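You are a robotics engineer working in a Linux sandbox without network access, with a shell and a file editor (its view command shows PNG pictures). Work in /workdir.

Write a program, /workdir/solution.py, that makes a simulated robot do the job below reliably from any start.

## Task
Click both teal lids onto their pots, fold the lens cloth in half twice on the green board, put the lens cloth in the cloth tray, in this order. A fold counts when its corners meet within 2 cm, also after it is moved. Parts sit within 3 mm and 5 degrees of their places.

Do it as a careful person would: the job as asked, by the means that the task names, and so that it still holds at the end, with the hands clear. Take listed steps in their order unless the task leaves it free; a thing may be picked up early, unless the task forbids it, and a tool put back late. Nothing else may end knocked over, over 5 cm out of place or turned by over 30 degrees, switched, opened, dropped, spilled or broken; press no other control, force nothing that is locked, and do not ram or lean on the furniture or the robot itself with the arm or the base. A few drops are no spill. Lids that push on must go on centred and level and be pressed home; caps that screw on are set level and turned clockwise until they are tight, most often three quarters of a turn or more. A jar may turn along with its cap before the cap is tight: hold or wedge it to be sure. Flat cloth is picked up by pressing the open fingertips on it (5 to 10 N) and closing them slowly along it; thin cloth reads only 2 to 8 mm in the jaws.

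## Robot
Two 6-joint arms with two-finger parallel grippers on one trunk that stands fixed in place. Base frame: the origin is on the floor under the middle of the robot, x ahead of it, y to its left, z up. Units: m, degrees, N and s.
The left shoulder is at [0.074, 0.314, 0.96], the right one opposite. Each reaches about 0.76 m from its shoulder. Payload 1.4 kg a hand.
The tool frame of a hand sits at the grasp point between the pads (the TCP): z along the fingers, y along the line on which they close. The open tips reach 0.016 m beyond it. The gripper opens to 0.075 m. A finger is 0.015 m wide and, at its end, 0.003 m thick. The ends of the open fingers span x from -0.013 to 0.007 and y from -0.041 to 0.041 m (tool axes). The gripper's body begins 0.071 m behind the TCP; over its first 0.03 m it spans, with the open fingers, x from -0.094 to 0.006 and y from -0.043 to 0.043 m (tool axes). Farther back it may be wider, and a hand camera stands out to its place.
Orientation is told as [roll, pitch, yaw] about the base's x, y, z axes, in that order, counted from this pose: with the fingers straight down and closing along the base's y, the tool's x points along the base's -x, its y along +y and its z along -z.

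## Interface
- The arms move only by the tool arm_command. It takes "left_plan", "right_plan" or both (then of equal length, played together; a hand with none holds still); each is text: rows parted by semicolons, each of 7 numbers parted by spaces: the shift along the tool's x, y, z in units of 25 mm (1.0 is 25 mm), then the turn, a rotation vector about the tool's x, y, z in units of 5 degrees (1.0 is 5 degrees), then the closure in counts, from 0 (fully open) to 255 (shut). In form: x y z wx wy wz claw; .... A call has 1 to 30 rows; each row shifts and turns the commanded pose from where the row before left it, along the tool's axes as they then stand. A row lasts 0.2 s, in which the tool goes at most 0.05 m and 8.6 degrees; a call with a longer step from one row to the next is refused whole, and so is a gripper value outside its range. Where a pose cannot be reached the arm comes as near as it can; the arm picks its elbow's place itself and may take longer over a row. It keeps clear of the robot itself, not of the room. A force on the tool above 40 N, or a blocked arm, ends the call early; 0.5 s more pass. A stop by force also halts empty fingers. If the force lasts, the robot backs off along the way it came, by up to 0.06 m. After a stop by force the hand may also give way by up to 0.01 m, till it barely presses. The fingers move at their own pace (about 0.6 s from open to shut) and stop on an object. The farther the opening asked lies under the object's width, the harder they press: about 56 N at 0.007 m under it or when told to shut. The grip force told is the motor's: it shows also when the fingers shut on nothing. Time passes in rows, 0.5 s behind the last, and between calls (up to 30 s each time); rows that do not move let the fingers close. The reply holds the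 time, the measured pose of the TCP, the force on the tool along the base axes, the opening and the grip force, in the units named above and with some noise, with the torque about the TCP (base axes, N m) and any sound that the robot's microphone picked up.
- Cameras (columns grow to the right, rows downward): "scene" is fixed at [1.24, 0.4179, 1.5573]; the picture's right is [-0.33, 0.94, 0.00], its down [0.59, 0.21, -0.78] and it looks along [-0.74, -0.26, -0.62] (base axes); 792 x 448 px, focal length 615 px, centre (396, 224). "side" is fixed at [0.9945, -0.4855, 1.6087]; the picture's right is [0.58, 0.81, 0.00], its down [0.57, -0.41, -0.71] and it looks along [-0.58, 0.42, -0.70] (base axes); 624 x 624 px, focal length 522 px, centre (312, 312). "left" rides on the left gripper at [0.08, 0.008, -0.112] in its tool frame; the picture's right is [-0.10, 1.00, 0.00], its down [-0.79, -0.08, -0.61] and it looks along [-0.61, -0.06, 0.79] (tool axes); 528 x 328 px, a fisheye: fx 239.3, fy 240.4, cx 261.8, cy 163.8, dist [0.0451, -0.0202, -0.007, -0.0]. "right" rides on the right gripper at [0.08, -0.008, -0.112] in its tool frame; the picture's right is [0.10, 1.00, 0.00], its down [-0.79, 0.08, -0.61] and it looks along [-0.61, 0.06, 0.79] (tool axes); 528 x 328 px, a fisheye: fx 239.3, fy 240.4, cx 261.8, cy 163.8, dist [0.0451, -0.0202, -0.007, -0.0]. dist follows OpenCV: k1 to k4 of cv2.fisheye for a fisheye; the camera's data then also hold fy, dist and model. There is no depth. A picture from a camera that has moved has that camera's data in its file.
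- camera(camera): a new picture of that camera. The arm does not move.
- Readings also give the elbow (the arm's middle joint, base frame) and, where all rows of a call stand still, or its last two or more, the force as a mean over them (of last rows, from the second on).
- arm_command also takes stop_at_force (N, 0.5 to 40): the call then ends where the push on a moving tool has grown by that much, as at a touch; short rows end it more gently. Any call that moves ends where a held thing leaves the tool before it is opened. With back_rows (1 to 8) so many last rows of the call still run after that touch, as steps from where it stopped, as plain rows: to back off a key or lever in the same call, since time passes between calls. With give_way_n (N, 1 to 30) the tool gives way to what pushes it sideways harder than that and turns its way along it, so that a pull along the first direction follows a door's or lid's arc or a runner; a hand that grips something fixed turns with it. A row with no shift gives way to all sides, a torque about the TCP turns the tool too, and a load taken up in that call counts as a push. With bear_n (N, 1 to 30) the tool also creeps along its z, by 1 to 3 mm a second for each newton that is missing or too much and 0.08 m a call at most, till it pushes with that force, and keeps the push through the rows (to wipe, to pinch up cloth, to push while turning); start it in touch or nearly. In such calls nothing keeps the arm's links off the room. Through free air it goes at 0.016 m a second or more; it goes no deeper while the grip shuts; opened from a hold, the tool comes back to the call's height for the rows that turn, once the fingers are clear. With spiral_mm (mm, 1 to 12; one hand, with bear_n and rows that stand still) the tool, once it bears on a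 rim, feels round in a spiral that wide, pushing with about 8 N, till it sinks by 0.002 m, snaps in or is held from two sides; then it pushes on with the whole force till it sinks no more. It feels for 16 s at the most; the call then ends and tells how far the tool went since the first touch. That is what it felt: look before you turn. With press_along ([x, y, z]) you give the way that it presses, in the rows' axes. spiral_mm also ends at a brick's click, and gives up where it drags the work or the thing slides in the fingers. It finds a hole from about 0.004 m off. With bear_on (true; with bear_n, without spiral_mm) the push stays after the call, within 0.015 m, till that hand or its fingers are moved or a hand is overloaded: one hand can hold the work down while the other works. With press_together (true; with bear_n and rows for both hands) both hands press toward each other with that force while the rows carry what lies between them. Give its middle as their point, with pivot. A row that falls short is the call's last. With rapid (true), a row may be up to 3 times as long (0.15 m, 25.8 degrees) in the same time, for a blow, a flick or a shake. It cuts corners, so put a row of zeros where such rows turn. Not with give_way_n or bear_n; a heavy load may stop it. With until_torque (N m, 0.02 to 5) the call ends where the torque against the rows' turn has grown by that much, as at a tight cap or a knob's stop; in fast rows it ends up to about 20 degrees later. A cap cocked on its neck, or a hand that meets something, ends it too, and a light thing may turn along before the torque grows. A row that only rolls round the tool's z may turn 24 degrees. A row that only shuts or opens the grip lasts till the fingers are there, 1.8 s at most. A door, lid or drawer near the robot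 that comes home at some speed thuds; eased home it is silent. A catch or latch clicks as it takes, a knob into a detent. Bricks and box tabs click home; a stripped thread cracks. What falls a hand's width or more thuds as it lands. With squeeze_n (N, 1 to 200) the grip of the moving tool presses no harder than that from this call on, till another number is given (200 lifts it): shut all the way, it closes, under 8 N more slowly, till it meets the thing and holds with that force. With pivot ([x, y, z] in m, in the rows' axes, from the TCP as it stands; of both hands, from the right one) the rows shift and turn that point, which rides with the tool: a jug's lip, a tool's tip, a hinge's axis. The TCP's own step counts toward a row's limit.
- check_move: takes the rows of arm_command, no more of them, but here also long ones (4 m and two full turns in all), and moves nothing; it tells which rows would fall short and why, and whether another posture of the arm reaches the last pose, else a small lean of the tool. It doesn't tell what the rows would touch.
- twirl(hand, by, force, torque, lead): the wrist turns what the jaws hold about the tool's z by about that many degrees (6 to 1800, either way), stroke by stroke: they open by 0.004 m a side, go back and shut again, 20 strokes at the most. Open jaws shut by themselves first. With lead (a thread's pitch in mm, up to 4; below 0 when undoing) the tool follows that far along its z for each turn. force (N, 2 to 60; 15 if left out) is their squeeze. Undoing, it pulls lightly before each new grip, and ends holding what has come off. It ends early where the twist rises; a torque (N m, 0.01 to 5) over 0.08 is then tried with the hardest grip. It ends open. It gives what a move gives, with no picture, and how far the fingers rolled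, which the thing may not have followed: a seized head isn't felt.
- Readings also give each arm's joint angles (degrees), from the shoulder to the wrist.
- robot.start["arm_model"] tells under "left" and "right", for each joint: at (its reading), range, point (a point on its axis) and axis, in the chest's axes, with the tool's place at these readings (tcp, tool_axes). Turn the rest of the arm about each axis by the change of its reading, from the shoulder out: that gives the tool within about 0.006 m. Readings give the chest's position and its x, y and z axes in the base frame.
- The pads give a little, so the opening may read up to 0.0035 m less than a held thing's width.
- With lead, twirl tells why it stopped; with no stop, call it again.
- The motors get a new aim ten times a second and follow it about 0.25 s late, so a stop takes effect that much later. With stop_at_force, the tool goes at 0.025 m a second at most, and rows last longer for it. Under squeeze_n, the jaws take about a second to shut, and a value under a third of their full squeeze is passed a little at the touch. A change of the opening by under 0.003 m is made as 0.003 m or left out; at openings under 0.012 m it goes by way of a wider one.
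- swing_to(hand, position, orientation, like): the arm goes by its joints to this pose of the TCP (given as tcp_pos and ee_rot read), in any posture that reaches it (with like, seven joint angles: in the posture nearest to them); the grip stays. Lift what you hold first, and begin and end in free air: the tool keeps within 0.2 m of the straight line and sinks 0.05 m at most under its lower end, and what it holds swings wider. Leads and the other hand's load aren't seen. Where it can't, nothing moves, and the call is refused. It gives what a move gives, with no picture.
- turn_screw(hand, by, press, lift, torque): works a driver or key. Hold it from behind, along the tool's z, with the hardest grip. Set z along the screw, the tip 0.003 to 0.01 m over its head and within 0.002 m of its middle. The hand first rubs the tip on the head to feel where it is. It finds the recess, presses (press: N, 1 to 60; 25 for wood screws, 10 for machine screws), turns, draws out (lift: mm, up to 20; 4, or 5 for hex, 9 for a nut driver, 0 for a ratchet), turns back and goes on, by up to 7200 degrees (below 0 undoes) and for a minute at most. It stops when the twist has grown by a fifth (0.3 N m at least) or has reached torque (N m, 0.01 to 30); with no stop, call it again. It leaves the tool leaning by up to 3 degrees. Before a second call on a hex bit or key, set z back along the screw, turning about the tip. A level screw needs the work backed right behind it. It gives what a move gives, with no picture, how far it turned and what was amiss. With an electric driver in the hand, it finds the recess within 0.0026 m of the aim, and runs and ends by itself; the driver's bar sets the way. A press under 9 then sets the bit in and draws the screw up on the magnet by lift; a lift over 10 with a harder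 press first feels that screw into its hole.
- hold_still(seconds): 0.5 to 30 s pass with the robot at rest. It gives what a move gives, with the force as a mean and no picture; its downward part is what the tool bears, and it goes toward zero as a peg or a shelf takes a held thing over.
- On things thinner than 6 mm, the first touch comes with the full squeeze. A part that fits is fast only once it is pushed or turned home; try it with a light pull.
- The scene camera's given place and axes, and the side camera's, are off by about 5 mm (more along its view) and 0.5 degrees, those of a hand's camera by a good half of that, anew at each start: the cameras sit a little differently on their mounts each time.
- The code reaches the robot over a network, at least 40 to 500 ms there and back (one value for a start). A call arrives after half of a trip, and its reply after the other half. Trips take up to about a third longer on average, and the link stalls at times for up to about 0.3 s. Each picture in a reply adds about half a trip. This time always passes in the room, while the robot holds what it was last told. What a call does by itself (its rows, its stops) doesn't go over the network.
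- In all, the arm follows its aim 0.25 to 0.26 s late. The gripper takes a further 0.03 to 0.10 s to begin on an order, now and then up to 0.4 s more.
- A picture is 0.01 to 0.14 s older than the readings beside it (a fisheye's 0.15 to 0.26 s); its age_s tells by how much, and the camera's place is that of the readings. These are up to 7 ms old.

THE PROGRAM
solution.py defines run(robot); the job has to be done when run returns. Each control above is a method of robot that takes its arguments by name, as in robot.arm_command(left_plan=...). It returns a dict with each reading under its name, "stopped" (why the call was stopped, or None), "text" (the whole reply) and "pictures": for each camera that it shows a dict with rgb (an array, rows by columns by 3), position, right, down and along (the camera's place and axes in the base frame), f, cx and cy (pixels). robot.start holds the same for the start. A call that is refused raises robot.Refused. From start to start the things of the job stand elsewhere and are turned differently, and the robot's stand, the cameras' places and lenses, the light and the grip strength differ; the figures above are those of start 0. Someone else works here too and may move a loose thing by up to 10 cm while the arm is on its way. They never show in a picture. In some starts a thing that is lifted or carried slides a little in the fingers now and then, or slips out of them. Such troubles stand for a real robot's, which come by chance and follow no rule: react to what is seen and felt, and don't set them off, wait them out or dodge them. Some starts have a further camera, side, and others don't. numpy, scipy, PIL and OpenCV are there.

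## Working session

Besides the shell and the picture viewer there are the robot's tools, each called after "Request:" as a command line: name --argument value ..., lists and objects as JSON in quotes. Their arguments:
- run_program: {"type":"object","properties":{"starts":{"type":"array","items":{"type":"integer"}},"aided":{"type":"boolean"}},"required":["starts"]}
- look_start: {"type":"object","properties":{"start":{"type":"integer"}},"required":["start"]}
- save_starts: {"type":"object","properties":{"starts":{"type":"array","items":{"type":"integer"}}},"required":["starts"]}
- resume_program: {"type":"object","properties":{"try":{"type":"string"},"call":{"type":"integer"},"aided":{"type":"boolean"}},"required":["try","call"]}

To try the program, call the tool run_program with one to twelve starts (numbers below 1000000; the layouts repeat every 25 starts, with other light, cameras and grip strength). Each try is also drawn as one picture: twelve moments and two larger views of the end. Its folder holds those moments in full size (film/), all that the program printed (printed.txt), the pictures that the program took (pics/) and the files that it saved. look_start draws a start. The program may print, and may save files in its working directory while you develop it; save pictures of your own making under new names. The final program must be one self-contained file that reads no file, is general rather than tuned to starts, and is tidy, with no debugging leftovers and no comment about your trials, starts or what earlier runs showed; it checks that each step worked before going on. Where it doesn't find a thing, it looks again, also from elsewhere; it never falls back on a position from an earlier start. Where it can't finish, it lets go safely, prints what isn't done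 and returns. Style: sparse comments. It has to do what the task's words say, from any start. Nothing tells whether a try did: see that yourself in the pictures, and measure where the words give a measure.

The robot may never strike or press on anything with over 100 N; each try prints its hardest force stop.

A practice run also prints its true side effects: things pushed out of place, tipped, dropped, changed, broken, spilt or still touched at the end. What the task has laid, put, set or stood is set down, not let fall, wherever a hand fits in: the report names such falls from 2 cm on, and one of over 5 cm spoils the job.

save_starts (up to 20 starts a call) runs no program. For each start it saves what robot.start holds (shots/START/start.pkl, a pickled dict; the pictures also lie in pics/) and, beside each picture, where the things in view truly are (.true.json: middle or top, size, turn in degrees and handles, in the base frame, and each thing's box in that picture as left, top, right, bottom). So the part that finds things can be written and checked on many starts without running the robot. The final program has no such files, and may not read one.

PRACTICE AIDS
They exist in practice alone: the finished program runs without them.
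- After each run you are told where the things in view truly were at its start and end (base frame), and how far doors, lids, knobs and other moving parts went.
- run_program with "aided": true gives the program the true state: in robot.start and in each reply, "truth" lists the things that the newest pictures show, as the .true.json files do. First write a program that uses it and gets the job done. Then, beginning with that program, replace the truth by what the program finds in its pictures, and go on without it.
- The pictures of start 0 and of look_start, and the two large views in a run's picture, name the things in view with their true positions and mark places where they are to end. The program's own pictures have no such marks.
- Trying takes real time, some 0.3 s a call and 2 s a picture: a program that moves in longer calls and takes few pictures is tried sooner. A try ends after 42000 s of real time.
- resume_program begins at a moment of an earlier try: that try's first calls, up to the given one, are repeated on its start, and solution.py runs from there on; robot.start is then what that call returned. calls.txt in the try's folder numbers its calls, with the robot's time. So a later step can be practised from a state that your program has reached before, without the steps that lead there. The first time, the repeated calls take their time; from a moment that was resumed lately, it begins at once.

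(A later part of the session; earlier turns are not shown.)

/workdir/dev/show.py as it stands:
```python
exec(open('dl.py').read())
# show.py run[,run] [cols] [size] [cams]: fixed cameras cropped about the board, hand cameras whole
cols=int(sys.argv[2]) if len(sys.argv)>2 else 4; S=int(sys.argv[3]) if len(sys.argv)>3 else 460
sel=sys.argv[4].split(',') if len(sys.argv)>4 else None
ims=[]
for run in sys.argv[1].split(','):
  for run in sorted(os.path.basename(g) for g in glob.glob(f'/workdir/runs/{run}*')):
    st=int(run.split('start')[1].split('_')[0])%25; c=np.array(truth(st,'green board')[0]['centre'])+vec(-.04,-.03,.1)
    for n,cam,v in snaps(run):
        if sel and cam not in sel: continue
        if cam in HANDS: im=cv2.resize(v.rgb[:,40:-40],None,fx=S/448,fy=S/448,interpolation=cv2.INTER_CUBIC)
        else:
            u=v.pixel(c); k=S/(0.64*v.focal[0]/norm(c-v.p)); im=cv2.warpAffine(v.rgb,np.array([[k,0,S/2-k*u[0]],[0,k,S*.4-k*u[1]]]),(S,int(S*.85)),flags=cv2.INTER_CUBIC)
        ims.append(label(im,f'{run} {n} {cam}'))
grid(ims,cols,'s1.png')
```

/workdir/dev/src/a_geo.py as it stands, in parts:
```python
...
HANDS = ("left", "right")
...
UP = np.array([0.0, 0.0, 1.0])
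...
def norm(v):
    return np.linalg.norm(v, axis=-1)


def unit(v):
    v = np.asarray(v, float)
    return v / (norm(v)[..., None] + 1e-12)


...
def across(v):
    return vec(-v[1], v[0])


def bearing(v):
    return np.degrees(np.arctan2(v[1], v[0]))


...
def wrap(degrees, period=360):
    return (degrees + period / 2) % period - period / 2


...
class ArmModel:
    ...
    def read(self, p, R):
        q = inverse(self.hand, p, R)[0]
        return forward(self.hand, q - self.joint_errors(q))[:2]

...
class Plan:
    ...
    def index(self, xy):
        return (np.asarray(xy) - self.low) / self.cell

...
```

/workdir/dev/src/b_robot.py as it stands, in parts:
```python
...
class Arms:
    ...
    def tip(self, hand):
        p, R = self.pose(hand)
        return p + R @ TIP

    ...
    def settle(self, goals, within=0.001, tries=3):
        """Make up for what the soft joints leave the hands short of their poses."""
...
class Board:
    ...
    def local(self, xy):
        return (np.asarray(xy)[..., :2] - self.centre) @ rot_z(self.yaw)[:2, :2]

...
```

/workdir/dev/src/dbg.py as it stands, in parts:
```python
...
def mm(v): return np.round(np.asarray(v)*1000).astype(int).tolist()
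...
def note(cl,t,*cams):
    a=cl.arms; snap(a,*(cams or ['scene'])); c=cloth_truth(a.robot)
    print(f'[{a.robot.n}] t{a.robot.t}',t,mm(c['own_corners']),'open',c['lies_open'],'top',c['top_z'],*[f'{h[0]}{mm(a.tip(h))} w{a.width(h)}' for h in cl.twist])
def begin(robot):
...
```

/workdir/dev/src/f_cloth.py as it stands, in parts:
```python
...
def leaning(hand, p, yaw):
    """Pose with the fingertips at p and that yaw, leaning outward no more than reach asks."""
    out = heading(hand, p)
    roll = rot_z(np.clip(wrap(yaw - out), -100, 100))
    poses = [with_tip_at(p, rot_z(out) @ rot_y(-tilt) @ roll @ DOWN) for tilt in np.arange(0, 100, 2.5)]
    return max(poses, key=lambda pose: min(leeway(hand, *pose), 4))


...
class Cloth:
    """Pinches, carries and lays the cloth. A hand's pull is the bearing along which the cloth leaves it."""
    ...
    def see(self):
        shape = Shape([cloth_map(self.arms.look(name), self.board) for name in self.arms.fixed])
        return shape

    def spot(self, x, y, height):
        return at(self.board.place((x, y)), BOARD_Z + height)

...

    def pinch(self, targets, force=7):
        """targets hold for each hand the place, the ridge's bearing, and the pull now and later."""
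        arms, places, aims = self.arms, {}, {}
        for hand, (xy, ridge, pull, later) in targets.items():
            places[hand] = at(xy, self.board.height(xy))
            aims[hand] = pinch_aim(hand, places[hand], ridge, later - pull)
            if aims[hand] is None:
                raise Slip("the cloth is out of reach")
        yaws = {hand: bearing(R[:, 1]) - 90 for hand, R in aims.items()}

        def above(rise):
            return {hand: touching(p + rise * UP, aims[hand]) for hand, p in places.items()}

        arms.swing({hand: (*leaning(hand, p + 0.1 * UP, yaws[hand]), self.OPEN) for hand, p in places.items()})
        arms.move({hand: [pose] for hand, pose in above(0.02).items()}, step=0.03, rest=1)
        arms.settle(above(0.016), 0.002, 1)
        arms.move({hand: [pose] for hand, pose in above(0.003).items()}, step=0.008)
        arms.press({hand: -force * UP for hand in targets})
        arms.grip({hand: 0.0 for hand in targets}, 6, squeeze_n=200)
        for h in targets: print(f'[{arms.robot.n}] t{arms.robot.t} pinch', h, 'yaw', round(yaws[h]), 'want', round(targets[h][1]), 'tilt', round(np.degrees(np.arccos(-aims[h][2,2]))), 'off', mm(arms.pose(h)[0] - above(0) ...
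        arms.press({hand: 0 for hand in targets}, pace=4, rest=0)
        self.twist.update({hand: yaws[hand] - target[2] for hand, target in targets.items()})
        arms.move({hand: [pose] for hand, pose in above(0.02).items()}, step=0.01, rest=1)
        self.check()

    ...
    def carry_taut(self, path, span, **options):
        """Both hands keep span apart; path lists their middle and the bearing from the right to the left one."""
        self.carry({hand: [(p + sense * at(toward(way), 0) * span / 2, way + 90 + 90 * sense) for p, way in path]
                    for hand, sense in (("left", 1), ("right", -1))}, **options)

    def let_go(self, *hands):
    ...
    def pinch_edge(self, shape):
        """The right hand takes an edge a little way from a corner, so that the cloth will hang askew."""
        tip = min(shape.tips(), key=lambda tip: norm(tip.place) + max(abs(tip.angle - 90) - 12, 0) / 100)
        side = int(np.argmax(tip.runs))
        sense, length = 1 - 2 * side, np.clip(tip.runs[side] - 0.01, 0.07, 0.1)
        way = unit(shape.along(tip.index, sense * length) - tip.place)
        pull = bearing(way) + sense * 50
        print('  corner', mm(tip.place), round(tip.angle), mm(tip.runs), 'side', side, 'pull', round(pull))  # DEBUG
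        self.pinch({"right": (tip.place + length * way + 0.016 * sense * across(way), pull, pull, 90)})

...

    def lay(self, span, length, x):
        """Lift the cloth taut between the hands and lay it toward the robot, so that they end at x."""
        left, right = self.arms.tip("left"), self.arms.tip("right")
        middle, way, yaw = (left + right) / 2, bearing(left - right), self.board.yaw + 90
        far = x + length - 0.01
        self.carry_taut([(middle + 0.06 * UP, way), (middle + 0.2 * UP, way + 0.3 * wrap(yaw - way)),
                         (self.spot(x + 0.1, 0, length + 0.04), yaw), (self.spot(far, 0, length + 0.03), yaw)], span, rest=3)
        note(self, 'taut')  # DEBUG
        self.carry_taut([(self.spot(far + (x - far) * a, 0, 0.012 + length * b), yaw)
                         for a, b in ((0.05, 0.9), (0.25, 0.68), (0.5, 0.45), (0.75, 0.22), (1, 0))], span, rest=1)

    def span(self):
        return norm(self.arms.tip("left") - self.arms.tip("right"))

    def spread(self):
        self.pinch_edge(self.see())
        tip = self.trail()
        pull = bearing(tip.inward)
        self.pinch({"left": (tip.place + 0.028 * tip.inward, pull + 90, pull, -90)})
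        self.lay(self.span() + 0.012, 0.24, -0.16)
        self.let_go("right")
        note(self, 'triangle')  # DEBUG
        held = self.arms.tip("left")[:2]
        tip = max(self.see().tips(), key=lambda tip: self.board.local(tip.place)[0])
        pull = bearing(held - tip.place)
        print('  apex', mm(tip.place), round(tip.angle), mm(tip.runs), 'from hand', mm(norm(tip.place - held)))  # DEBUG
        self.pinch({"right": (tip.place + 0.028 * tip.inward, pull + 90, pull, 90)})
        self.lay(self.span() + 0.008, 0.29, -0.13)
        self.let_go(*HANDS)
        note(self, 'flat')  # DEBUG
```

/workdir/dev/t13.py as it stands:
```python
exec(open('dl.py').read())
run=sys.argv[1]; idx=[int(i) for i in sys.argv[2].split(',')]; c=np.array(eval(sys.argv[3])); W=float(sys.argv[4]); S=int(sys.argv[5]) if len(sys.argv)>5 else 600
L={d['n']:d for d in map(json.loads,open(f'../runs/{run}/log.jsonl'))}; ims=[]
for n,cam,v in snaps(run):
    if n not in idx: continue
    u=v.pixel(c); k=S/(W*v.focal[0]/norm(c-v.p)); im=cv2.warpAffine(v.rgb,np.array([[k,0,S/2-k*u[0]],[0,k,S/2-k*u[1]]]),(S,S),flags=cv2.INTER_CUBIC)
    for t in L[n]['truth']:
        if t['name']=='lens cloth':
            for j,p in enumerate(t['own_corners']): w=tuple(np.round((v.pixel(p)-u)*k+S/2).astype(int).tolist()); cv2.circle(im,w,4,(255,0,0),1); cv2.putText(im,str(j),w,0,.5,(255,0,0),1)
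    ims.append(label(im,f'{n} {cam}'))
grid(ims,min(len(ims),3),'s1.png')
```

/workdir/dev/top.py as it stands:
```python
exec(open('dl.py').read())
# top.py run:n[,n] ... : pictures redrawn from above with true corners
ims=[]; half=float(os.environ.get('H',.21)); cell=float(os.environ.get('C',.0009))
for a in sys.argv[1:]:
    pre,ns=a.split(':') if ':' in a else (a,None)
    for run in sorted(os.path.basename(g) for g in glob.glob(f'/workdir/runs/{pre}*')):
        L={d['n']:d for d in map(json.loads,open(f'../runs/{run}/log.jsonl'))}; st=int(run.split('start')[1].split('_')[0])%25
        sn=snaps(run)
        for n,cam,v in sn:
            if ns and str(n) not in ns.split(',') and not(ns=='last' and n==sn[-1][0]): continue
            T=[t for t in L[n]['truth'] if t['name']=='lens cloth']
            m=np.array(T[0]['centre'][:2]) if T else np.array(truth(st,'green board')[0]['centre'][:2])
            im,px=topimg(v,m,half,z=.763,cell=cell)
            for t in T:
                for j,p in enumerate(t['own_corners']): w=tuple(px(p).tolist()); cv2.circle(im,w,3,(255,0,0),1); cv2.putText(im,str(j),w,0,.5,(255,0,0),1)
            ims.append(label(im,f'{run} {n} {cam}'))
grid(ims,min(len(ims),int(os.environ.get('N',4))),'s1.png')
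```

View /workdir/dev/s1.png

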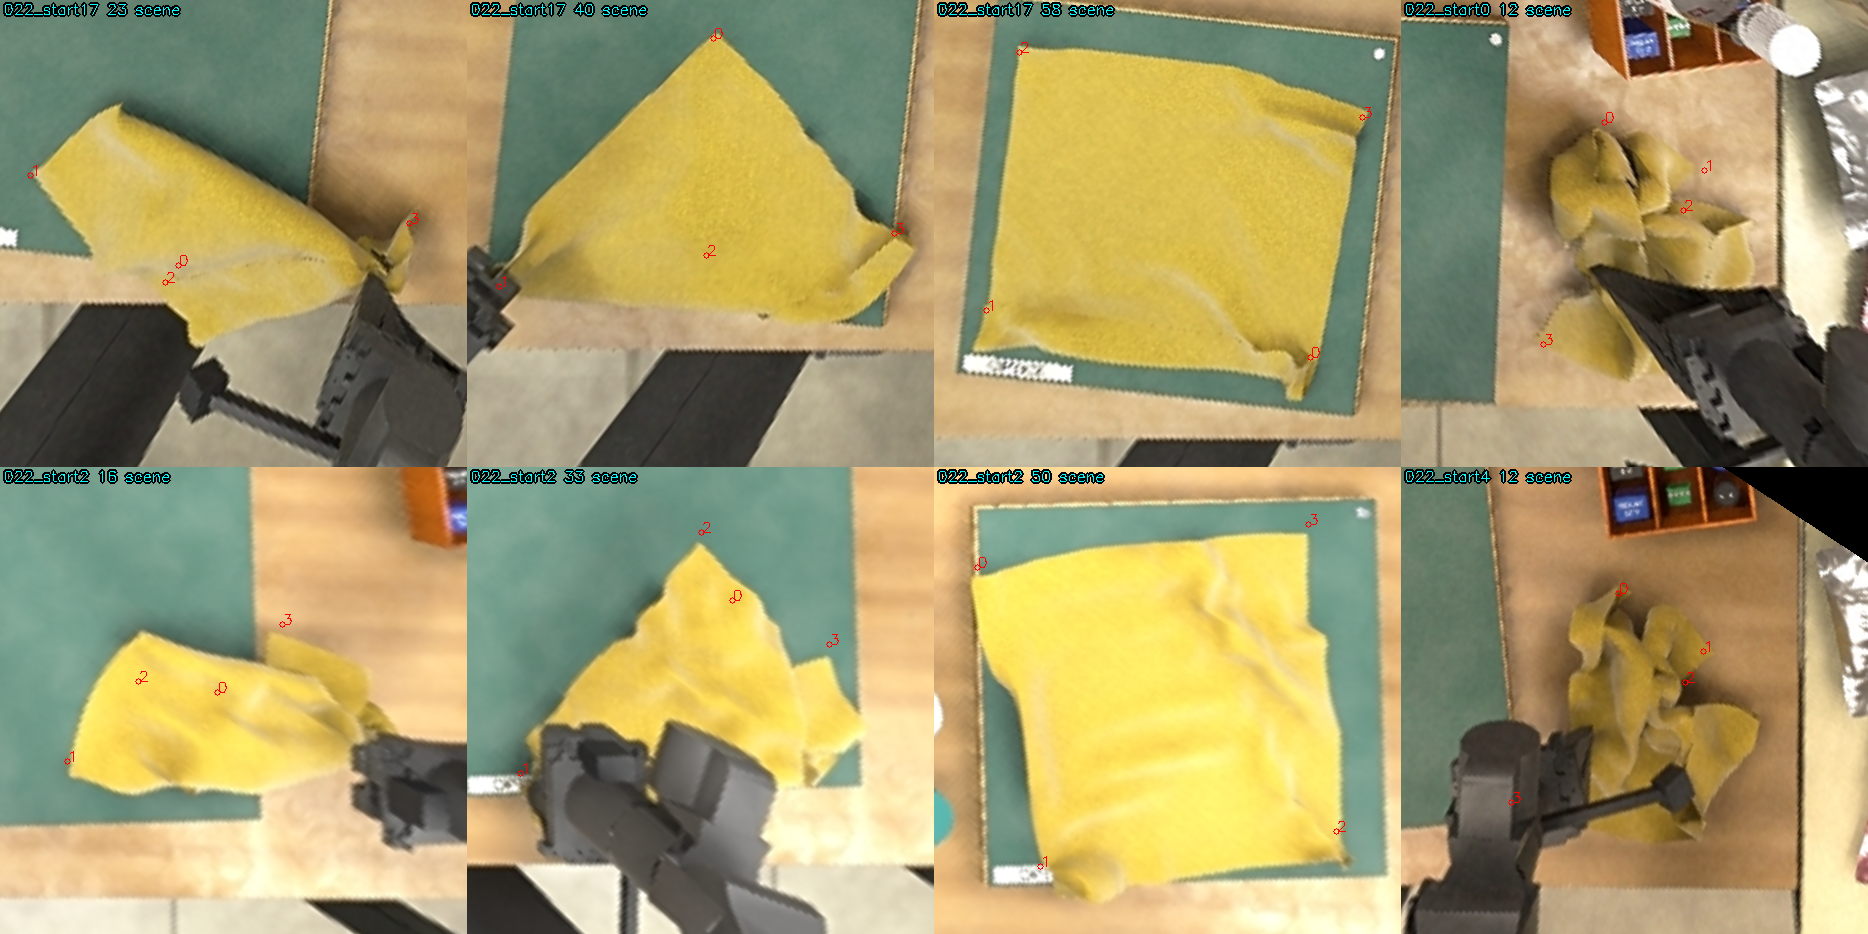

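```bash
cd /workdir/dev; python3 t13.py 022_start17 53,58 "(.65,-.2,.87)" .55 800; cp s1.png s2.png; python3 t13.py 022_start2 45,50 "(.62,.06,.87)" .55 800; python3 -c "
import cv2,numpy as np
cv2.imwrite('s1.png',np.vstack([cv2.imread('s2.png'),cv2.imread('s1.png')]))"
```

```text
(no output)
```

View /workdir/dev/s1.png

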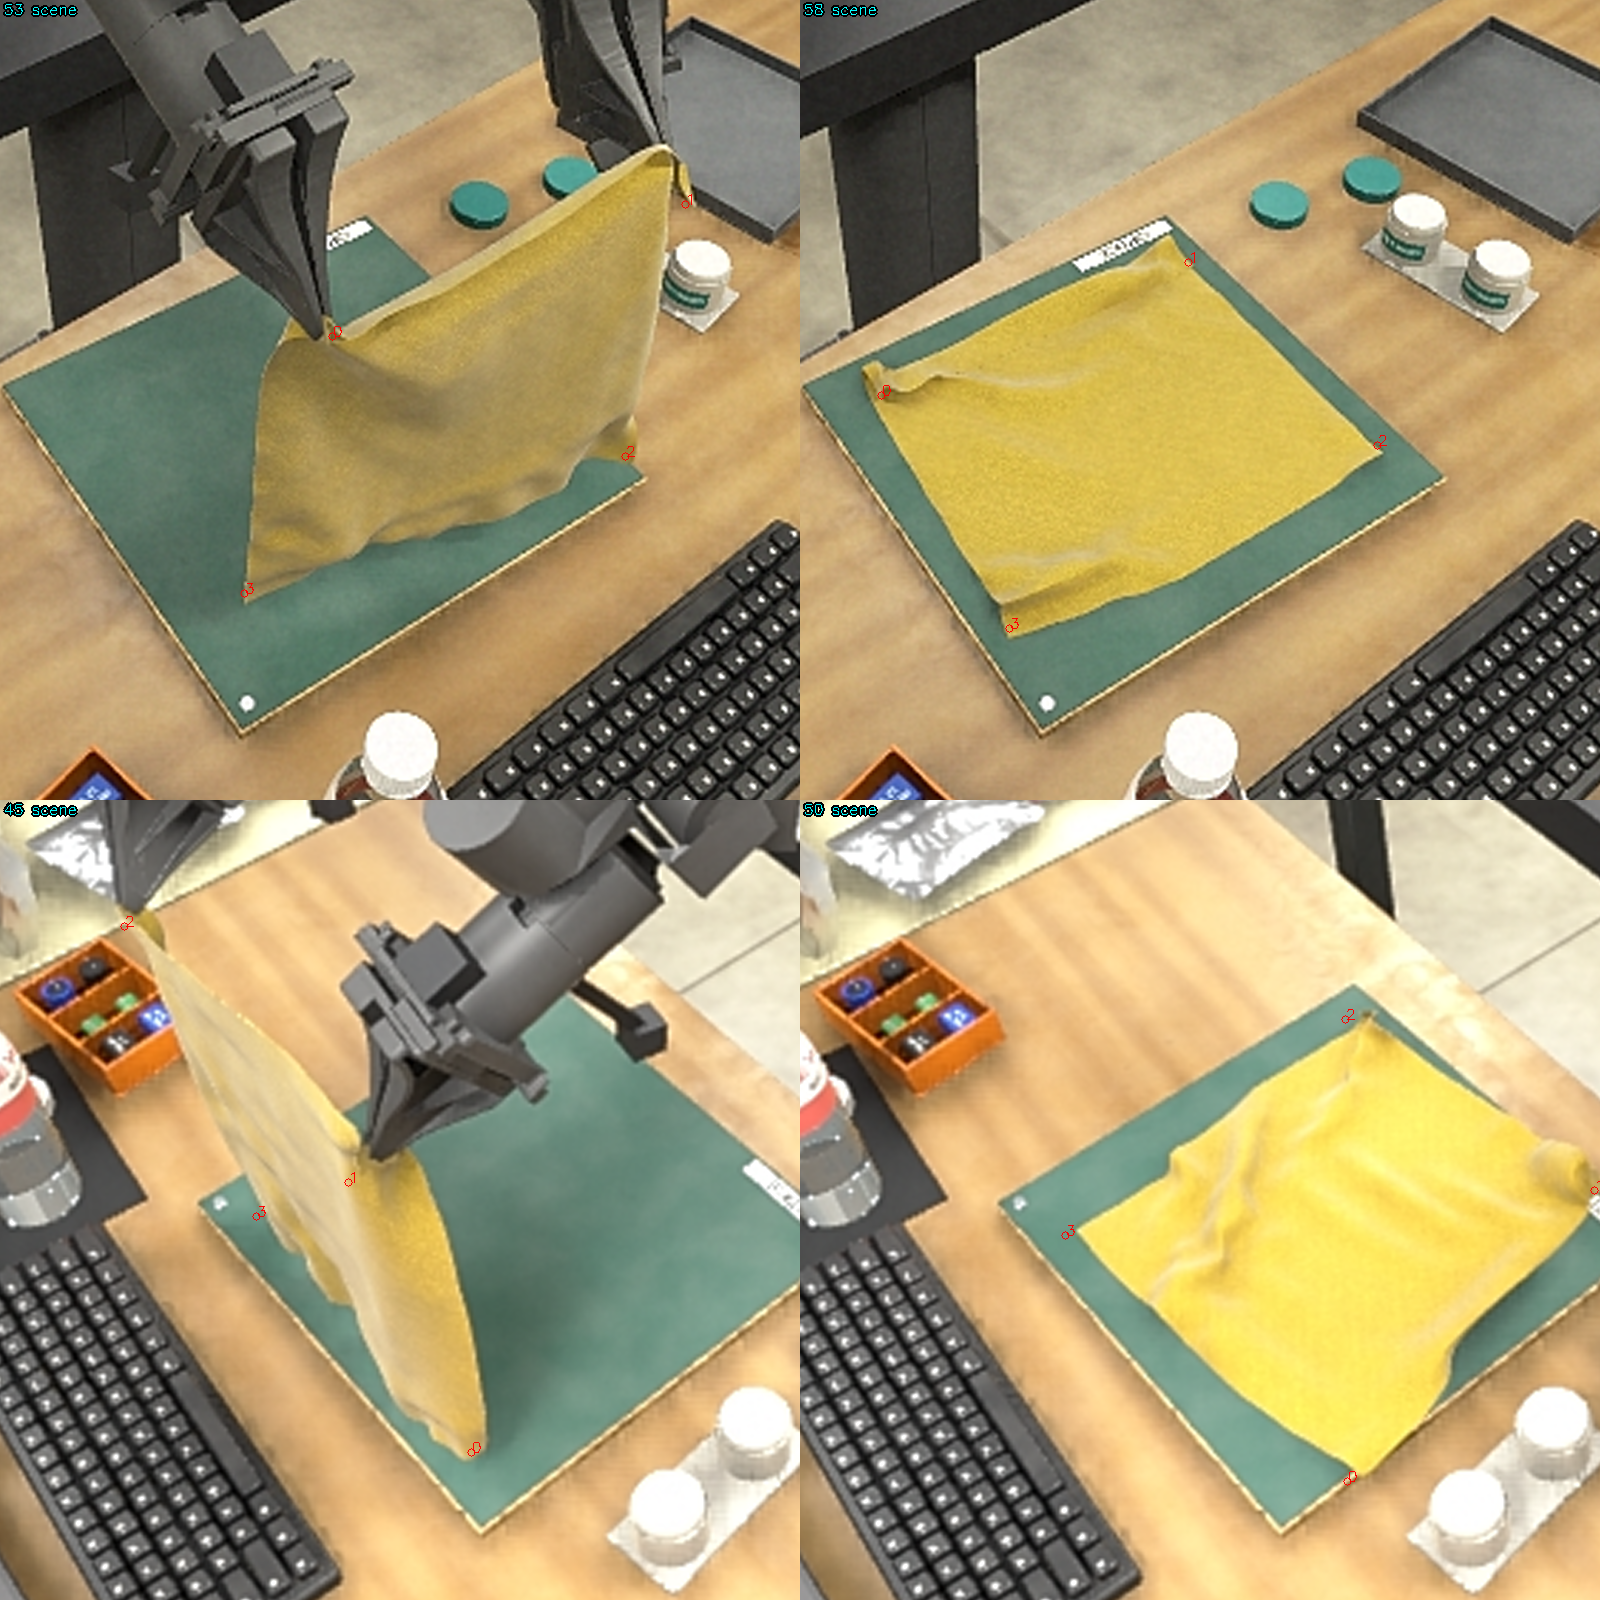

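```bash
cd /workdir/dev; python3 - <<'E'
s=open('src/f_cloth.py').read()
s=s.replace("for tilt in np.arange(0, 100, 2.5)]","for tilt in np.r_[0:100:2.5, 0:-40:-2.5]]")
s=s.replace("def pinch(self, targets, force=7):","def pinch(self, targets, width=0.04, force=7):")
s=s.replace("yaws[hand]), self.OPEN) for hand, p in places.items()})","yaws[hand]), width) for hand, p in places.items()})")
s=s.replace("arms.settle(above(0.016), 0.002, 1)","arms.settle(above(0.016), 0.0015, 2)")
s=s.replace("length * way + 0.016 * sense","length * way + 0.027 * sense")
s=s.replace("np.clip(tip.runs[side] - 0.01, 0.07, 0.1)","np.clip(tip.runs[side] - 0.01, 0.08, 0.1)")
a=s.index("    def lay(");b=s.index("    def span(")
s=s[:a]+'''    def lay(self, span, length, end):
        """Lift the cloth taut between the hands and trail it toward the robot, so that they end at that depth."""
        left, right = self.arms.tip("left"), self.arms.tip("right")
        middle, way, yaw = (left + right) / 2, bearing(left - right), self.board.yaw + 90
        height = length + 0.03
        far = min(end + 1.3 * height, 0.17)
        self.carry_taut([(middle + 0.3 * length * UP, way), (middle + 0.8 * length * UP, way + 0.3 * wrap(yaw - way)),
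                         (self.spot((far + end) / 2, 0, height + 0.01), yaw), (self.spot(far, 0, height), yaw)], span, rest=3)
        note(self, 'taut')  # DEBUG
        self.carry_taut([(self.spot(far + (end - far) * t, 0, height + (0.01 - height) * t), yaw)
                         for t in (0.25, 0.5, 0.75, 1)], span, rest=1)

'''+s[b:]
s=s.replace("tip.place + 0.028 * tip.inward, pull + 90, pull, -90)})","tip.place + 0.035 * tip.inward, pull + 90, pull, -90)}, 0.035)")
s=s.replace("tip.place + 0.028 * tip.inward, pull + 90, pull, 90)})","tip.place + 0.035 * tip.inward, bearing(tip.inward), pull, 90)}, 0.035)")
s=s.replace("0.24, -0.16)","0.24, -0.18)").replace("0.29, -0.13)","0.29, -0.19)")
s+='''
    def halve(self):
        tips = sorted(self.see().tips(), key=lambda tip: -self.board.local(tip.place)[0])[:2]
        right, left = sorted((tip.place for tip in tips), key=lambda p: p[1])
        side, way = norm(left - right), unit(left - right)
        print('  far corners', mm(left), mm(right), mm(side), [(round(t.angle), mm(t.runs)) for t in tips])  # DEBUG
        middle, line = (left + right) / 2 + across(way) * side / 2, bearing(way)
        self.pinch({hand: (middle + sense * way * (side / 2 - 0.025), line, line + 90 + 90 * sense, -90 * sense)
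                    for hand, sense in (("left", 1), ("right", -1))}, 0.05)
        self.lay(self.span() + 0.008, side / 2 - 0.02, -0.13)
        self.let_go(*HANDS)
        note(self, 'half')  # DEBUG
'''
open('src/f_cloth.py','w').write(s)
E
cat > src/e_s.py <<'E'
def run(robot):
    arms,board=begin(robot); cl=Cloth(arms,board)
    try: cl.spread(); cl.halve()
    except Trouble as e: print('TROUBLE',e); note(cl,'trouble')
E
./b e_s.py
```

```text
built
```

Request:
run_program --starts '[0,4,23]' --aided true

```text
start 0: the program ran to its end; ended at 123 s after 69 calls; force stops 0; side effects: none; picture: runs/023_start0/film.png
truly, at the start (base frame, m): lens pad holder middle [0.554, 0.279, 0.774], turned -89.0 degrees; teal lid middle [0.434, 0.369, 0.756], turned -79.0 degrees; teal lid middle [0.454, 0.281, 0.756], turned -73.0 degrees; lens cloth middle [0.469, -0.308, 0.77], its own corners [[0.567, -0.278, 0.751], [0.519, -0.367, 0.751], [0.489, -0.356, 0.781], [0.36, -0.224, 0.751]], 30% lying open; green board top [0.494, -0.007, 0.762], turned -92.0 degrees; cloth tray top [0.45, 0.581, 0.754], turned -89.0 degrees; green board middle [0.494, -0.007, 0.756], turned -92.0 degrees; cloth tray middle [0.45, 0.581, 0.76], turned -89.0 degrees
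truly, at the end (base frame, m): lens pad holder middle [0.554, 0.279, 0.774], turned -89.0 degrees; teal lid middle [0.434, 0.369, 0.756], turned -79.0 degrees; teal lid middle [0.454, 0.281, 0.756], turned -73.0 degrees; lens cloth middle [0.439, -0.008, 0.764], its own corners [[0.519, 0.15, 0.763], [0.517, 0.136, 0.763], [0.491, -0.172, 0.763], [0.505, -0.165, 0.764]], 52% lying open; green board top [0.494, -0.007, 0.762], turned -92.0 degrees; cloth tray top [0.45, 0.581, 0.754], turned -89.0 degrees; antistatic bag middle [0.38, -0.56, 0.761], turned -100.0 degrees; cloth tray middle [0.45, 0.581, 0.76], turned -89.0 degrees; grey instrument box middle [0.215, -0.725, 0.845], turned -86.0 degrees; antistatic bag middle [0.55, -0.535, 0.77], turned -78.0 degrees; stubby power driver middle [0.493, -0.675, 0.772], turned -28.0 degrees; capacitor middle [0.664, -0.379, 0.77], turned -82.0 degrees; relay middle [0.649, -0.296, 0.765], turned -82.0 degrees; terminal block middle [0.657, -0.338, 0.76], turned -82.0 degrees
  corner [350, -225] 87 [86, 110] side 1 pull -73
[9] t13.2 pinch right yaw -73 want -73 tilt 0 off [-2, 2, 4] [-0. -1. 10.] w 0.0023
[14] t25.1 hang [[412, 152, 994], [439, 211, 922], [424, 148, 948], [408, 82, 1045]] open 0.13 top 1.186 r[404, 125, 1174] w0.0013
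[16] t30.4 trail [[395, -61, 763], [394, 31, 764], [437, -81, 762], [414, -220, 754]] open 0.31 top 0.814 r[398, -258, 807] w0.0013
  tail [388, 32] 92 [94, 96] from hand 290 x -102
[24] t42.3 pinch left yaw 8 want 8 tilt 0 off [0, 2, 4] [-0. -0.  8.] w 0.0018
[28] t49.9 taut [[667, -70, 832], [683, 128, 1020], [719, 2, 840], [686, -159, 899]] open 0.23 top 1.062 r[649, -147, 1026] w0.0013 l[664, 123, 1035] w0.0018
[33] t60.8 triangle [[492, -19, 763], [324, 151, 761], [546, -40, 763], [384, -233, 751]] open 0.51 top 0.793 l[319, 133, 773] w0.0016
  apex [542, -37] 95 [286, 86] from hand 281
[42] t74.1 pinch right yaw 4 want -176 tilt 13 off [1, 0, 3] [-1. -1.  7.] w 0.0013
[46] t82.5 taut [[671, 146, 797], [680, 116, 1065], [682, -143, 1072], [637, -153, 796]] open 0.1 top 1.108 l[660, 114, 1079] w0.0018 r[651, -143, 1085] w0.0013
[51] t92.3 flat [[555, 180, 762], [320, 127, 758], [301, -136, 774], [571, -137, 763]] open 0.83 top 0.786
  far corners [551, 181] [567, -139] 320 [(93, [318, 298]), (88, [228, 322])]
[60] t105.4 pinch left yaw -87 want 93 tilt 0 off [1, 0, 5] [-0.  0.  8.] w 0.0261
[60] t105.4 pinch right yaw -267 want 93 tilt 0 off [3, 0, 5] [-0.  0.  8.] w 0.0248
[64] t112.1 taut [[624, 148, 799], [572, 116, 807], [591, -168, 785], [605, -163, 790]] open 0.15 top 0.945 l[582, 125, 935] w0.0018 r[574, -149, 933] w0.0013
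[69] t122.4 half [[519, 150, 763], [517, 136, 763], [491, -172, 763], [505, -165, 764]] open 0.52 top 0.778

start 4: the program ran to its end; ended at 62 s after 35 calls; force stops 0; side effects: optics cloth is still touched; picture: runs/023_start4/film.png
truly, at the start (base frame, m): lens pad holder middle [0.509, 0.213, 0.774], turned 112.0 degrees; teal lid middle [0.382, 0.276, 0.756], turned -100.0 degrees; teal lid middle [0.393, 0.153, 0.756], turned -74.0 degrees; lens cloth middle [0.418, -0.41, 0.772], its own corners [[0.516, -0.393, 0.751], [0.463, -0.47, 0.752], [0.437, -0.455, 0.792], [0.312, -0.302, 0.751]], 30% lying open; green board top [0.468, -0.102, 0.762], turned -84.0 degrees; cloth tray top [0.385, 0.45, 0.754], turned -92.0 degrees; cloth tray middle [0.385, 0.45, 0.76], turned -92.0 degrees; green board middle [0.468, -0.102, 0.756], turned -84.0 degrees; memory chip middle [0.604, 0.594, 0.757], turned -90.0 degrees; microchip middle [0.604, 0.646, 0.757], turned -90.0 degrees
truly, at the end (base frame, m): lens pad holder middle [0.509, 0.213, 0.774], turned 112.0 degrees; teal lid middle [0.382, 0.276, 0.756], turned -100.0 degrees; teal lid middle [0.393, 0.153, 0.756], turned -74.0 degrees; lens cloth middle [0.471, -0.222, 0.779], its own corners [[0.442, -0.163, 0.777], [0.445, -0.119, 0.762], [0.516, -0.076, 0.763], [0.502, -0.283, 0.76]], 33% lying open; green board top [0.468, -0.102, 0.762], turned -84.0 degrees; cloth tray top [0.385, 0.45, 0.754], turned -92.0 degrees; green board middle [0.468, -0.102, 0.756], turned -84.0 degrees; relay middle [0.599, -0.396, 0.765], turned -82.0 degrees; terminal block middle [0.607, -0.438, 0.76], turned -82.0 degrees; relay middle [0.635, -0.391, 0.765], turned -82.0 degrees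; open parts tray middle [0.625, -0.435, 0.767], turned -82.0 degrees; terminal block middle [0.639, -0.433, 0.76], turned -82.0 degrees; capacitor middle [0.614, -0.479, 0.77], turned -82.0 degrees; capacitor middle [0.647, -0.474, 0.77], turned -82.0 degrees; water bottle middle [0.748, -0.312, 0.864], turned -125.0 degrees; hand magnifier middle [0.757, -0.426, 0.76], turned -125.0 degrees
  corner [308, -309] 86 [92, 158] side 1 pull -72
[9] t13.9 pinch right yaw -259 want -72 tilt 0 off [2, 0, 2] [-0.  1.  8.] w 0.0017
[14] t25.3 hang [[318, 39, 985], [337, -24, 870], [372, 80, 912], [397, 48, 1076]] open 0.12 top 1.182 r[366, 12, 1174] w0.0017
[16] t30.5 trail [[376, -154, 764], [336, -113, 763], [395, -96, 763], [371, -276, 766]] open 0.29 top 0.822 r[399, -369, 801] w0.0017
  tail [279, -105] 97 [26, 122] from hand 291 x -186
[21] t37.1 hang [[436, 50, 981], [434, -44, 888], [464, 75, 908], [500, 40, 1082]] open 0.13 top 1.181 r[452, 20, 1176] w0.0017
[23] t42.3 trail [[442, -163, 778], [445, -119, 762], [513, -72, 763], [502, -283, 761]] open 0.33 top 0.819 r[494, -366, 804] w0.0017
  tail [514, -74] 77 [76, 132] from hand 293 x 51
[32] t54.9 pinch left yaw -14 want -14 tilt 32 off [3, 1, 7] [-0.  0.  8.] w 0.016
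TROUBLE the cloth is not in the fingers
[35] t61.7 trouble [[442, -163, 777], [445, -119, 762], [516, -76, 763], [502, -283, 760]] open 0.33 top 0.819 r[495, -366, 805] w0.0017 l[511, -108, 784] w0.0

start 23: the program ran to its end; ended at 139 s after 70 calls; force stops 0; side effects: none; picture: runs/023_start23/film.png
truly, at the start (base frame, m): lens pad holder middle [0.493, 0.167, 0.774], turned -91.0 degrees; teal lid middle [0.407, 0.211, 0.756], turned -84.0 degrees; teal lid middle [0.38, 0.118, 0.756], turned -95.0 degrees; lens cloth middle [0.415, -0.444, 0.767], its own corners [[0.524, -0.422, 0.752], [0.455, -0.5, 0.752], [0.433, -0.473, 0.78], [0.354, -0.338, 0.751]], 28% lying open; green board top [0.446, -0.136, 0.762], turned -90.0 degrees; cloth tray top [0.4, 0.384, 0.754], turned -89.0 degrees; cloth tray middle [0.4, 0.384, 0.76], turned -89.0 degrees; green board middle [0.446, -0.136, 0.756], turned -90.0 degrees; memory chip middle [0.604, 0.544, 0.757], turned -90.0 degrees; microchip middle [0.604, 0.596, 0.757], turned -90.0 degrees; chip tray middle [0.62, 0.57, 0.753], turned -90.0 degrees; memory chip middle [0.636, 0.57, 0.757], turned -90.0 degrees
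truly, at the end (base frame, m): lens pad holder middle [0.493, 0.167, 0.774], turned -91.0 degrees; teal lid middle [0.407, 0.211, 0.756], turned -84.0 degrees; teal lid middle [0.38, 0.118, 0.756], turned -95.0 degrees; lens cloth middle [0.393, -0.135, 0.765], its own corners [[0.449, 0.03, 0.763], [0.465, 0.014, 0.768], [0.46, -0.297, 0.763], [0.464, -0.285, 0.771]], 50% lying open; green board top [0.446, -0.136, 0.762], turned -90.0 degrees; cloth tray top [0.4, 0.384, 0.754], turned -89.0 degrees; cloth tray middle [0.4, 0.384, 0.76], turned -89.0 degrees; green board middle [0.446, -0.136, 0.756], turned -90.0 degrees; relay middle [0.599, -0.446, 0.765], turned -82.0 degrees; antistatic bag middle [0.33, -0.71, 0.761], turned -100.0 degrees; terminal block middle [0.607, -0.488, 0.76], turned -82.0 degrees; relay middle [0.635, -0.441, 0.765], turned -82.0 degrees; memory chip middle [0.604, 0.544, 0.757], turned -90.0 degrees; capacitor middle [0.614, -0.529, 0.77], turned -82.0 degrees; open parts tray middle [0.625, -0.485, 0.767], turned -82.0 degrees; antistatic bag middle [0.5, -0.685, 0.77], turned -78.0 degrees
  corner [338, -345] 93 [74, 80] side 1 pull -96
[9] t13.9 pinch right yaw 84 want -96 tilt 0 off [-3, -1, 5] [-0. -0.  9.] w 0.0028
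[14] t25.8 hang [[356, -50, 1021], [374, 81, 925], [322, 76, 962], [400, -60, 1144]] open 0.14 top 1.195 r[342, -10, 1176] w0.0028
[16] t31.4 trail [[334, -323, 763], [383, -118, 767], [339, -157, 767], [363, -438, 763]] open 0.26 top 0.828 r[350, -395, 805] w0.0028
  tail [368, -121] 85 [56, 52] from hand 275 x -64
[25] t46.4 pinch left yaw -21 want -21 tilt 18 off [-2, 3, 6] [-1.  1.  7.] w 0.002
[29] t54.2 taut [[619, -232, 881], [603, -11, 1007], [640, -145, 836], [602, -321, 991]] open 0.2 top 1.05 r[601, -263, 1029] w0.0028 l[595, -13, 1033] w0.002
[34] t64.8 triangle [[412, -223, 763], [261, 0, 764], [493, -186, 763], [310, -315, 763]] open 0.46 top 0.8 l[259, -18, 774] w0.002
  apex [476, -191] 60 [236, 34] from hand 278
[43] t77.7 pinch right yaw -21 want 159 tilt 0 off [-3, -5, 4] [-0. -0.  8.] w 0.0018
[47] t86.2 taut [[641, 6, 812], [604, -22, 1048], [622, -272, 1078], [628, -253, 792]] open 0.12 top 1.092 l[594, -18, 1076] w0.002 r[599, -254, 1082] w0.0018
[52] t97.0 flat [[500, 49, 762], [273, -6, 762], [290, -279, 767], [535, -263, 767]] open 0.76 top 0.793
  far corners [488, 42] [520, -267] 311 [(93, [288, 284]), (104, [214, 174])]
[61] t116.8 pinch left yaw -84 want 96 tilt 0 off [-1, -1, 6] [ 0. -1.  9.] w 0.002
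[61] t116.8 pinch right yaw -264 want 96 tilt 0 off [1, 1, 4] [0. 0. 9.] w 0.0021
[65] t123.0 taut [[524, 24, 797], [537, 11, 798], [524, -280, 789], [559, -277, 782]] open 0.11 top 0.942 l[512, 0, 930] w0.002 r[520, -270, 927] w0.002
[70] t138.4 half [[449, 30, 763], [465, 14, 768], [460, -297, 763], [464, -285, 771]] open 0.5 top 0.777
```

```bash
cd /workdir/dev; python3 show.py 023 8 250
```

```text
(no output)
```

View /workdir/dev/s1.png

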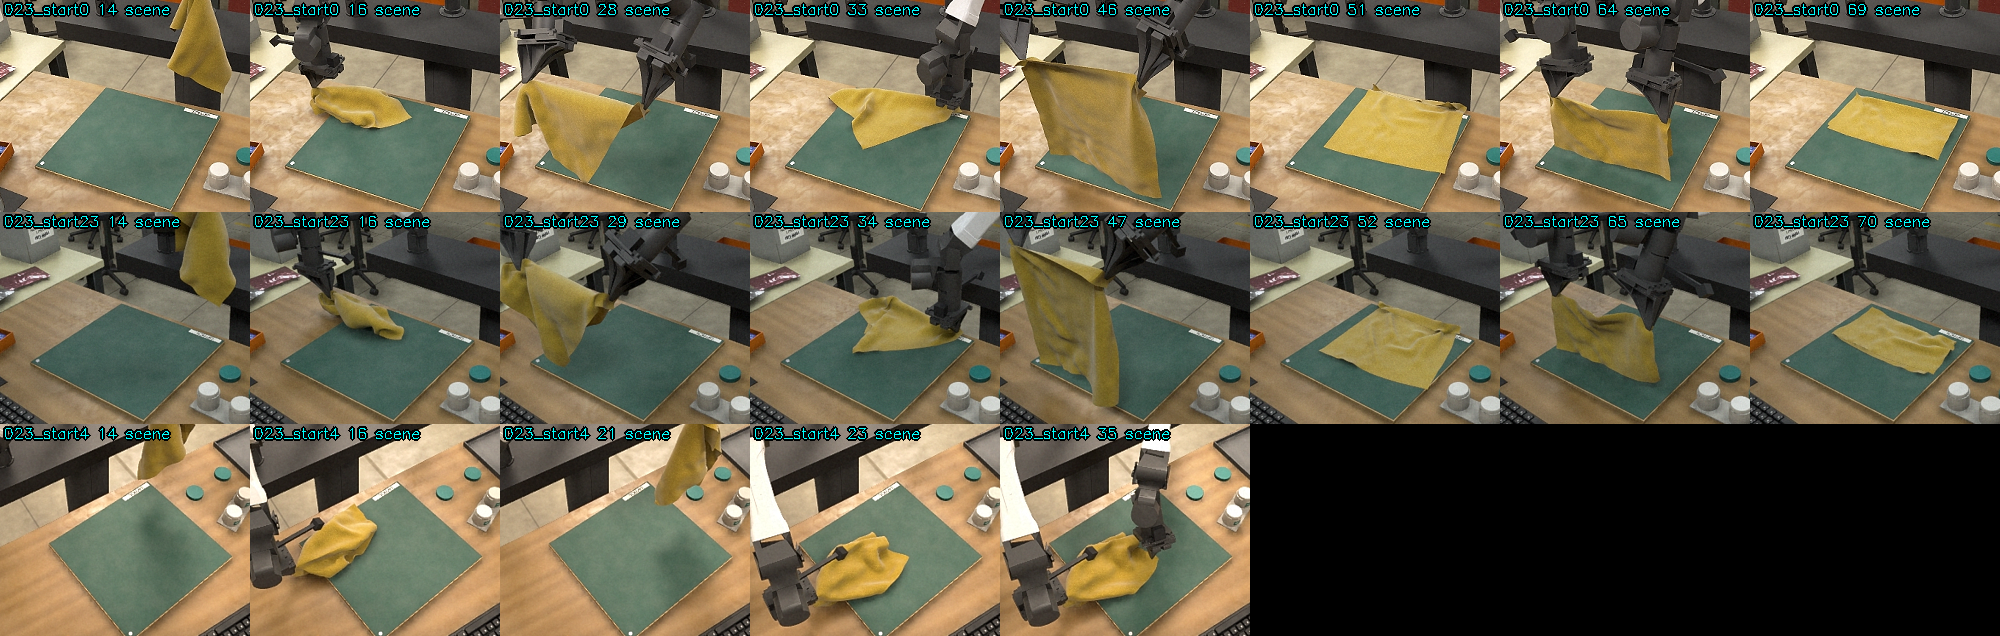

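```bash
cd /workdir/dev; cat > lg.py <<'E'
import json,sys
run,a,b=sys.argv[1],int(sys.argv[2]),int(sys.argv[3])
for l in open(f'/workdir/runs/{run}/log.jsonl'):
    d=json.loads(l)
    if a<=d['n']<=b and 'time' in d:
        print(d['n'],d['time'],d['args'],*[f"{h[0]} {d[h+'_tcp_pos']} F{d.get(h+'_mean force',d[h+'_force'])} w{d[h+'_width']} f{d[h+'_finger_force']}" for h in('left','right') if h+'_plan' in d['args']],d['stopped'] or '',d.get('heard',''))
E
python3 lg.py 023_start4 26 35; python3 lg.py 023_start0 54 69; python3 lg.py 023_start23 53 70; H=.2 python3 top.py 023_start0:33,51,69 023_start4:23 023_start23:34,52,70 023_start4:35
```

```text
26 47.2 {'left_plan': 18} l [0.5024, -0.0909, 0.871] F[-0.7, 0.5, -0.2] w0.035 f0.2  
27 48.6 {'left_plan': 4} l [0.5083, -0.0956, 0.7962] F[-1.4, 1.2, 0.8] w0.035 f0.1  
28 49.4 {'left_plan': 1} l [0.5107, -0.0972, 0.7918] F[1.1, -0.6, 1.0] w0.035 f0.0  
29 50.1 {'left_plan': 1} l [0.5103, -0.0979, 0.7904] F[0.5, -0.3, -0.8] w0.035 f0.1  
30 51.1 {'left_plan': 2} l [0.5097, -0.0951, 0.7814] F[1.8, -2.3, 3.2] w0.035 f0.1  
31 52.9 {'left_plan': 6} l [0.5082, -0.0948, 0.7789] F[0.6, -1.9, 8.8] w0.035 f0.0  
32 54.9 {'left_plan': 6, 'squeeze_n': 200} l [0.5115, -0.0947, 0.7815] F[-0.13, 0.13, 8.16] w0.016 f0.1 stopped in row 3 (left hand): the held thing left the tool; the commanded pose is now the measured one 
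33 60.5 {'left_plan': 1} l [0.5107, -0.094, 0.7809] F[0.16, -0.19, 0.71] w0.0 f30.5  
34 61.7 {'left_plan': 3} l [0.5065, -0.0942, 0.7911] F[-2.9, 2.5, 1.2] w0.0 f30.8  
54 97.2 {'left_plan': 16, 'right_plan': 16} l [0.395, 0.1473, 0.8775] F[-1.6, 0.7, -0.1] w0.0499 f0.1 r [0.4096, -0.1201, 0.8769] F[-2.9, -1.2, 0.0] w0.0502 f0.1  
55 98.7 {'left_plan': 4, 'right_plan': 4} l [0.3954, 0.1474, 0.7983] F[0.5, -0.1, 0.1] w0.0499 f0.1 r [0.4109, -0.1194, 0.7987] F[-0.2, 0.4, 0.4] w0.0502 f0.0  
56 99.6 {'left_plan': 1, 'right_plan': 1} l [0.3949, 0.1473, 0.7909] F[-0.5, 0.1, 0.5] w0.0499 f0.1 r [0.409, -0.1199, 0.7911] F[0.6, 0.9, -0.3] w0.0502 f0.1  
57 100.5 {'left_plan': 1} l [0.3964, 0.1466, 0.7904] F[-0.4, 0.6, -0.1] w0.0499 f0.1  
58 101.6 {'left_plan': 2, 'right_plan': 2} l [0.3967, 0.1459, 0.7794] F[0.5, -1.0, 1.1] w0.0497 f0.0 r [0.4107, -0.1197, 0.7793] F[-2.4, -1.7, 1.6] w0.0502 f0.1  
59 103.4 {'left_plan': 6, 'right_plan': 6} l [0.396, 0.1444, 0.778] F[0.4, 1.2, 7.9] w0.0499 f0.1 r [0.4102, -0.1186, 0.7783] F[-1.2, 0.4, 6.9] w0.0502 f0.0  
60 105.4 {'left_plan': 6, 'right_plan': 6, 'squeeze_n': 200} l [0.3967, 0.1456, 0.7796] F[-0.36, 0.3, 7.62] w0.0261 f0.0 r [0.4121, -0.1191, 0.78] F[-0.41, 0.25, 7.92] w0.0248 f0.0 stopped in row 3 (right hand): the held thing left the tool; the commanded pose is now the measured one 
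61 106.9 {'left_plan': 1, 'right_plan': 1} l [0.3968, 0.1452, 0.7795] F[-0.8, 0.69, 0.52] w0.0018 f56.1 r [0.4135, -0.1179, 0.7805] F[0.36, 0.16, 0.65] w0.0013 f56.4  
62 108.2 {'left_plan': 3, 'right_plan': 3} l [0.3946, 0.146, 0.7895] F[0.6, 0.2, -0.2] w0.0018 f55.8 r [0.4104, -0.1191, 0.7895] F[0.3, 0.8, 1.2] w0.0013 f56.0  
63 112.1 {'left_plan': 16, 'right_plan': 16} l [0.5828, 0.125, 0.9504] F[0.14, 0.11, 0.05] w0.0018 f55.7 r [0.5754, -0.1479, 0.9473] F[-2.91, -1.55, -1.42] w0.0013 f56.0  
65 115.6 {'left_plan': 13, 'right_plan': 13} l [0.376, 0.1347, 0.7831] F[1.6, -0.6, 0.7] w0.0018 f55.9 r [0.3585, -0.1362, 0.7832] F[-1.2, -0.1, 0.6] w0.0013 f55.7  
66 117.1 {'left_plan': 3, 'right_plan': 3} l [0.3714, 0.1379, 0.783] F[-0.13, 0.22, -0.32] w0.0347 f0.0 r [0.3549, -0.1385, 0.783] F[0.37, 0.22, -0.2] w0.0353 f0.1  
67 118.5 {'left_plan': 3, 'right_plan': 3} l [0.3701, 0.1392, 0.8607] F[-0.2, -0.1, -0.7] w0.0347 f0.1 r [0.3542, -0.1404, 0.8604] F[-0.3, 0.4, -1.3] w0.0353 f0.0  
68 122.4 {'left_plan': 16, 'right_plan': 16} l [0.2811, 0.4018, 1.0041] F[0.9, -1.4, 0.7] w0.0347 f0.1 r [0.2872, -0.4028, 1.0068] F[1.4, -0.7, 0.8] w0.0353 f0.0  
55 102.4 {'left_plan': 16, 'right_plan': 16} l [0.3511, -0.0124, 0.8787] F[-0.7, -0.4, 0.1] w0.0498 f0.1 r [0.3815, -0.2536, 0.8768] F[-1.2, 0.2, -0.3] w0.0497 f0.1  
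56 103.9 {'left_plan': 4, 'right_plan': 4} l [0.3507, -0.0137, 0.7998] F[-1.0, 0.1, 0.3] w0.0498 f0.1 r [0.3826, -0.254, 0.7969] F[-1.0, -0.3, 0.6] w0.0497 f0.1  
57 104.9 {'left_plan': 1, 'right_plan': 1} l [0.3484, -0.0109, 0.7882] F[-0.6, 0.8, 0.9] w0.0498 f0.1 r [0.382, -0.2527, 0.791] F[0.2, 0.2, 0.9] w0.0497 f0.1  
58 105.9 {'left_plan': 1} l [0.3511, -0.0136, 0.7899] F[0.9, -1.3, -0.8] w0.0498 f0.1  
59 107.1 {'left_plan': 2, 'right_plan': 2} l [0.3512, -0.0143, 0.7818] F[-0.7, 0.7, 3.8] w0.0498 f0.0 r [0.3823, -0.2516, 0.7793] F[-2.1, -0.2, 4.4] w0.0496 f0.0  
60 109.0 {'left_plan': 6, 'right_plan': 6} l [0.3502, -0.0146, 0.7803] F[0.5, -0.4, 9.6] w0.0498 f0.1 r [0.3814, -0.251, 0.778] F[-0.3, -0.4, 7.6] w0.0497 f0.0  
61 116.8 {'left_plan': 6, 'right_plan': 6, 'squeeze_n': 200} l [0.3492, -0.014, 0.7801] F[0.03, -0.81, 9.24] w0.002 f25.9 r [0.3831, -0.2507, 0.7781] F[0.34, 0.08, 8.65] w0.0021 f26.8  
62 117.9 {'left_plan': 2, 'right_plan': 2} l [0.3502, -0.0132, 0.7815] F[-1.0, 0.3, 3.2] w0.002 f26.6 r [0.384, -0.2509, 0.7794] F[-0.1, 0.4, 2.6] w0.002 f27.1  
63 119.2 {'left_plan': 3, 'right_plan': 3} l [0.3485, -0.0108, 0.7843] F[-0.6, 0.3, -0.2] w0.002 f26.6 r [0.3804, -0.2517, 0.7888] F[-0.2, -0.2, -1.6] w0.002 f26.8  
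64 123.0 {'left_plan': 15, 'right_plan': 15} l [0.5246, -0.0071, 0.951] F[-0.52, 0.72, -0.4] w0.002 f26.4 r [0.5394, -0.266, 0.9425] F[-2.03, -0.11, -0.76] w0.002 f26.3  
66 126.8 {'left_plan': 13, 'right_plan': 13} l [0.321, -0.0204, 0.7846] F[2.1, -2.2, -0.6] w0.002 f26.7 r [0.3238, -0.2665, 0.7856] F[1.0, 0.6, 0.1] w0.002 f26.4  
67 133.1 {'left_plan': 3, 'right_plan': 3} l [0.318, -0.0195, 0.783] F[0.45, -0.48, 0.41] w0.035 f0.3 r [0.3201, -0.2671, 0.7846] F[0.39, 0.04, -0.03] w0.035 f0.0  
68 134.4 {'left_plan': 3, 'right_plan': 3} l [0.317, -0.0179, 0.858] F[-0.6, 0.7, -0.9] w0.0351 f0.0 r [0.3182, -0.2667, 0.8638] F[0.0, -0.4, -1.2] w0.035 f0.1  
69 138.4 {'left_plan': 16, 'right_plan': 16} l [0.2951, 0.4084, 1.0084] F[1.1, 0.8, 1.2] w0.0351 f0.2 r [0.2933, -0.4043, 1.007] F[1.2, -0.4, -0.2] w0.035 f0.0  
```

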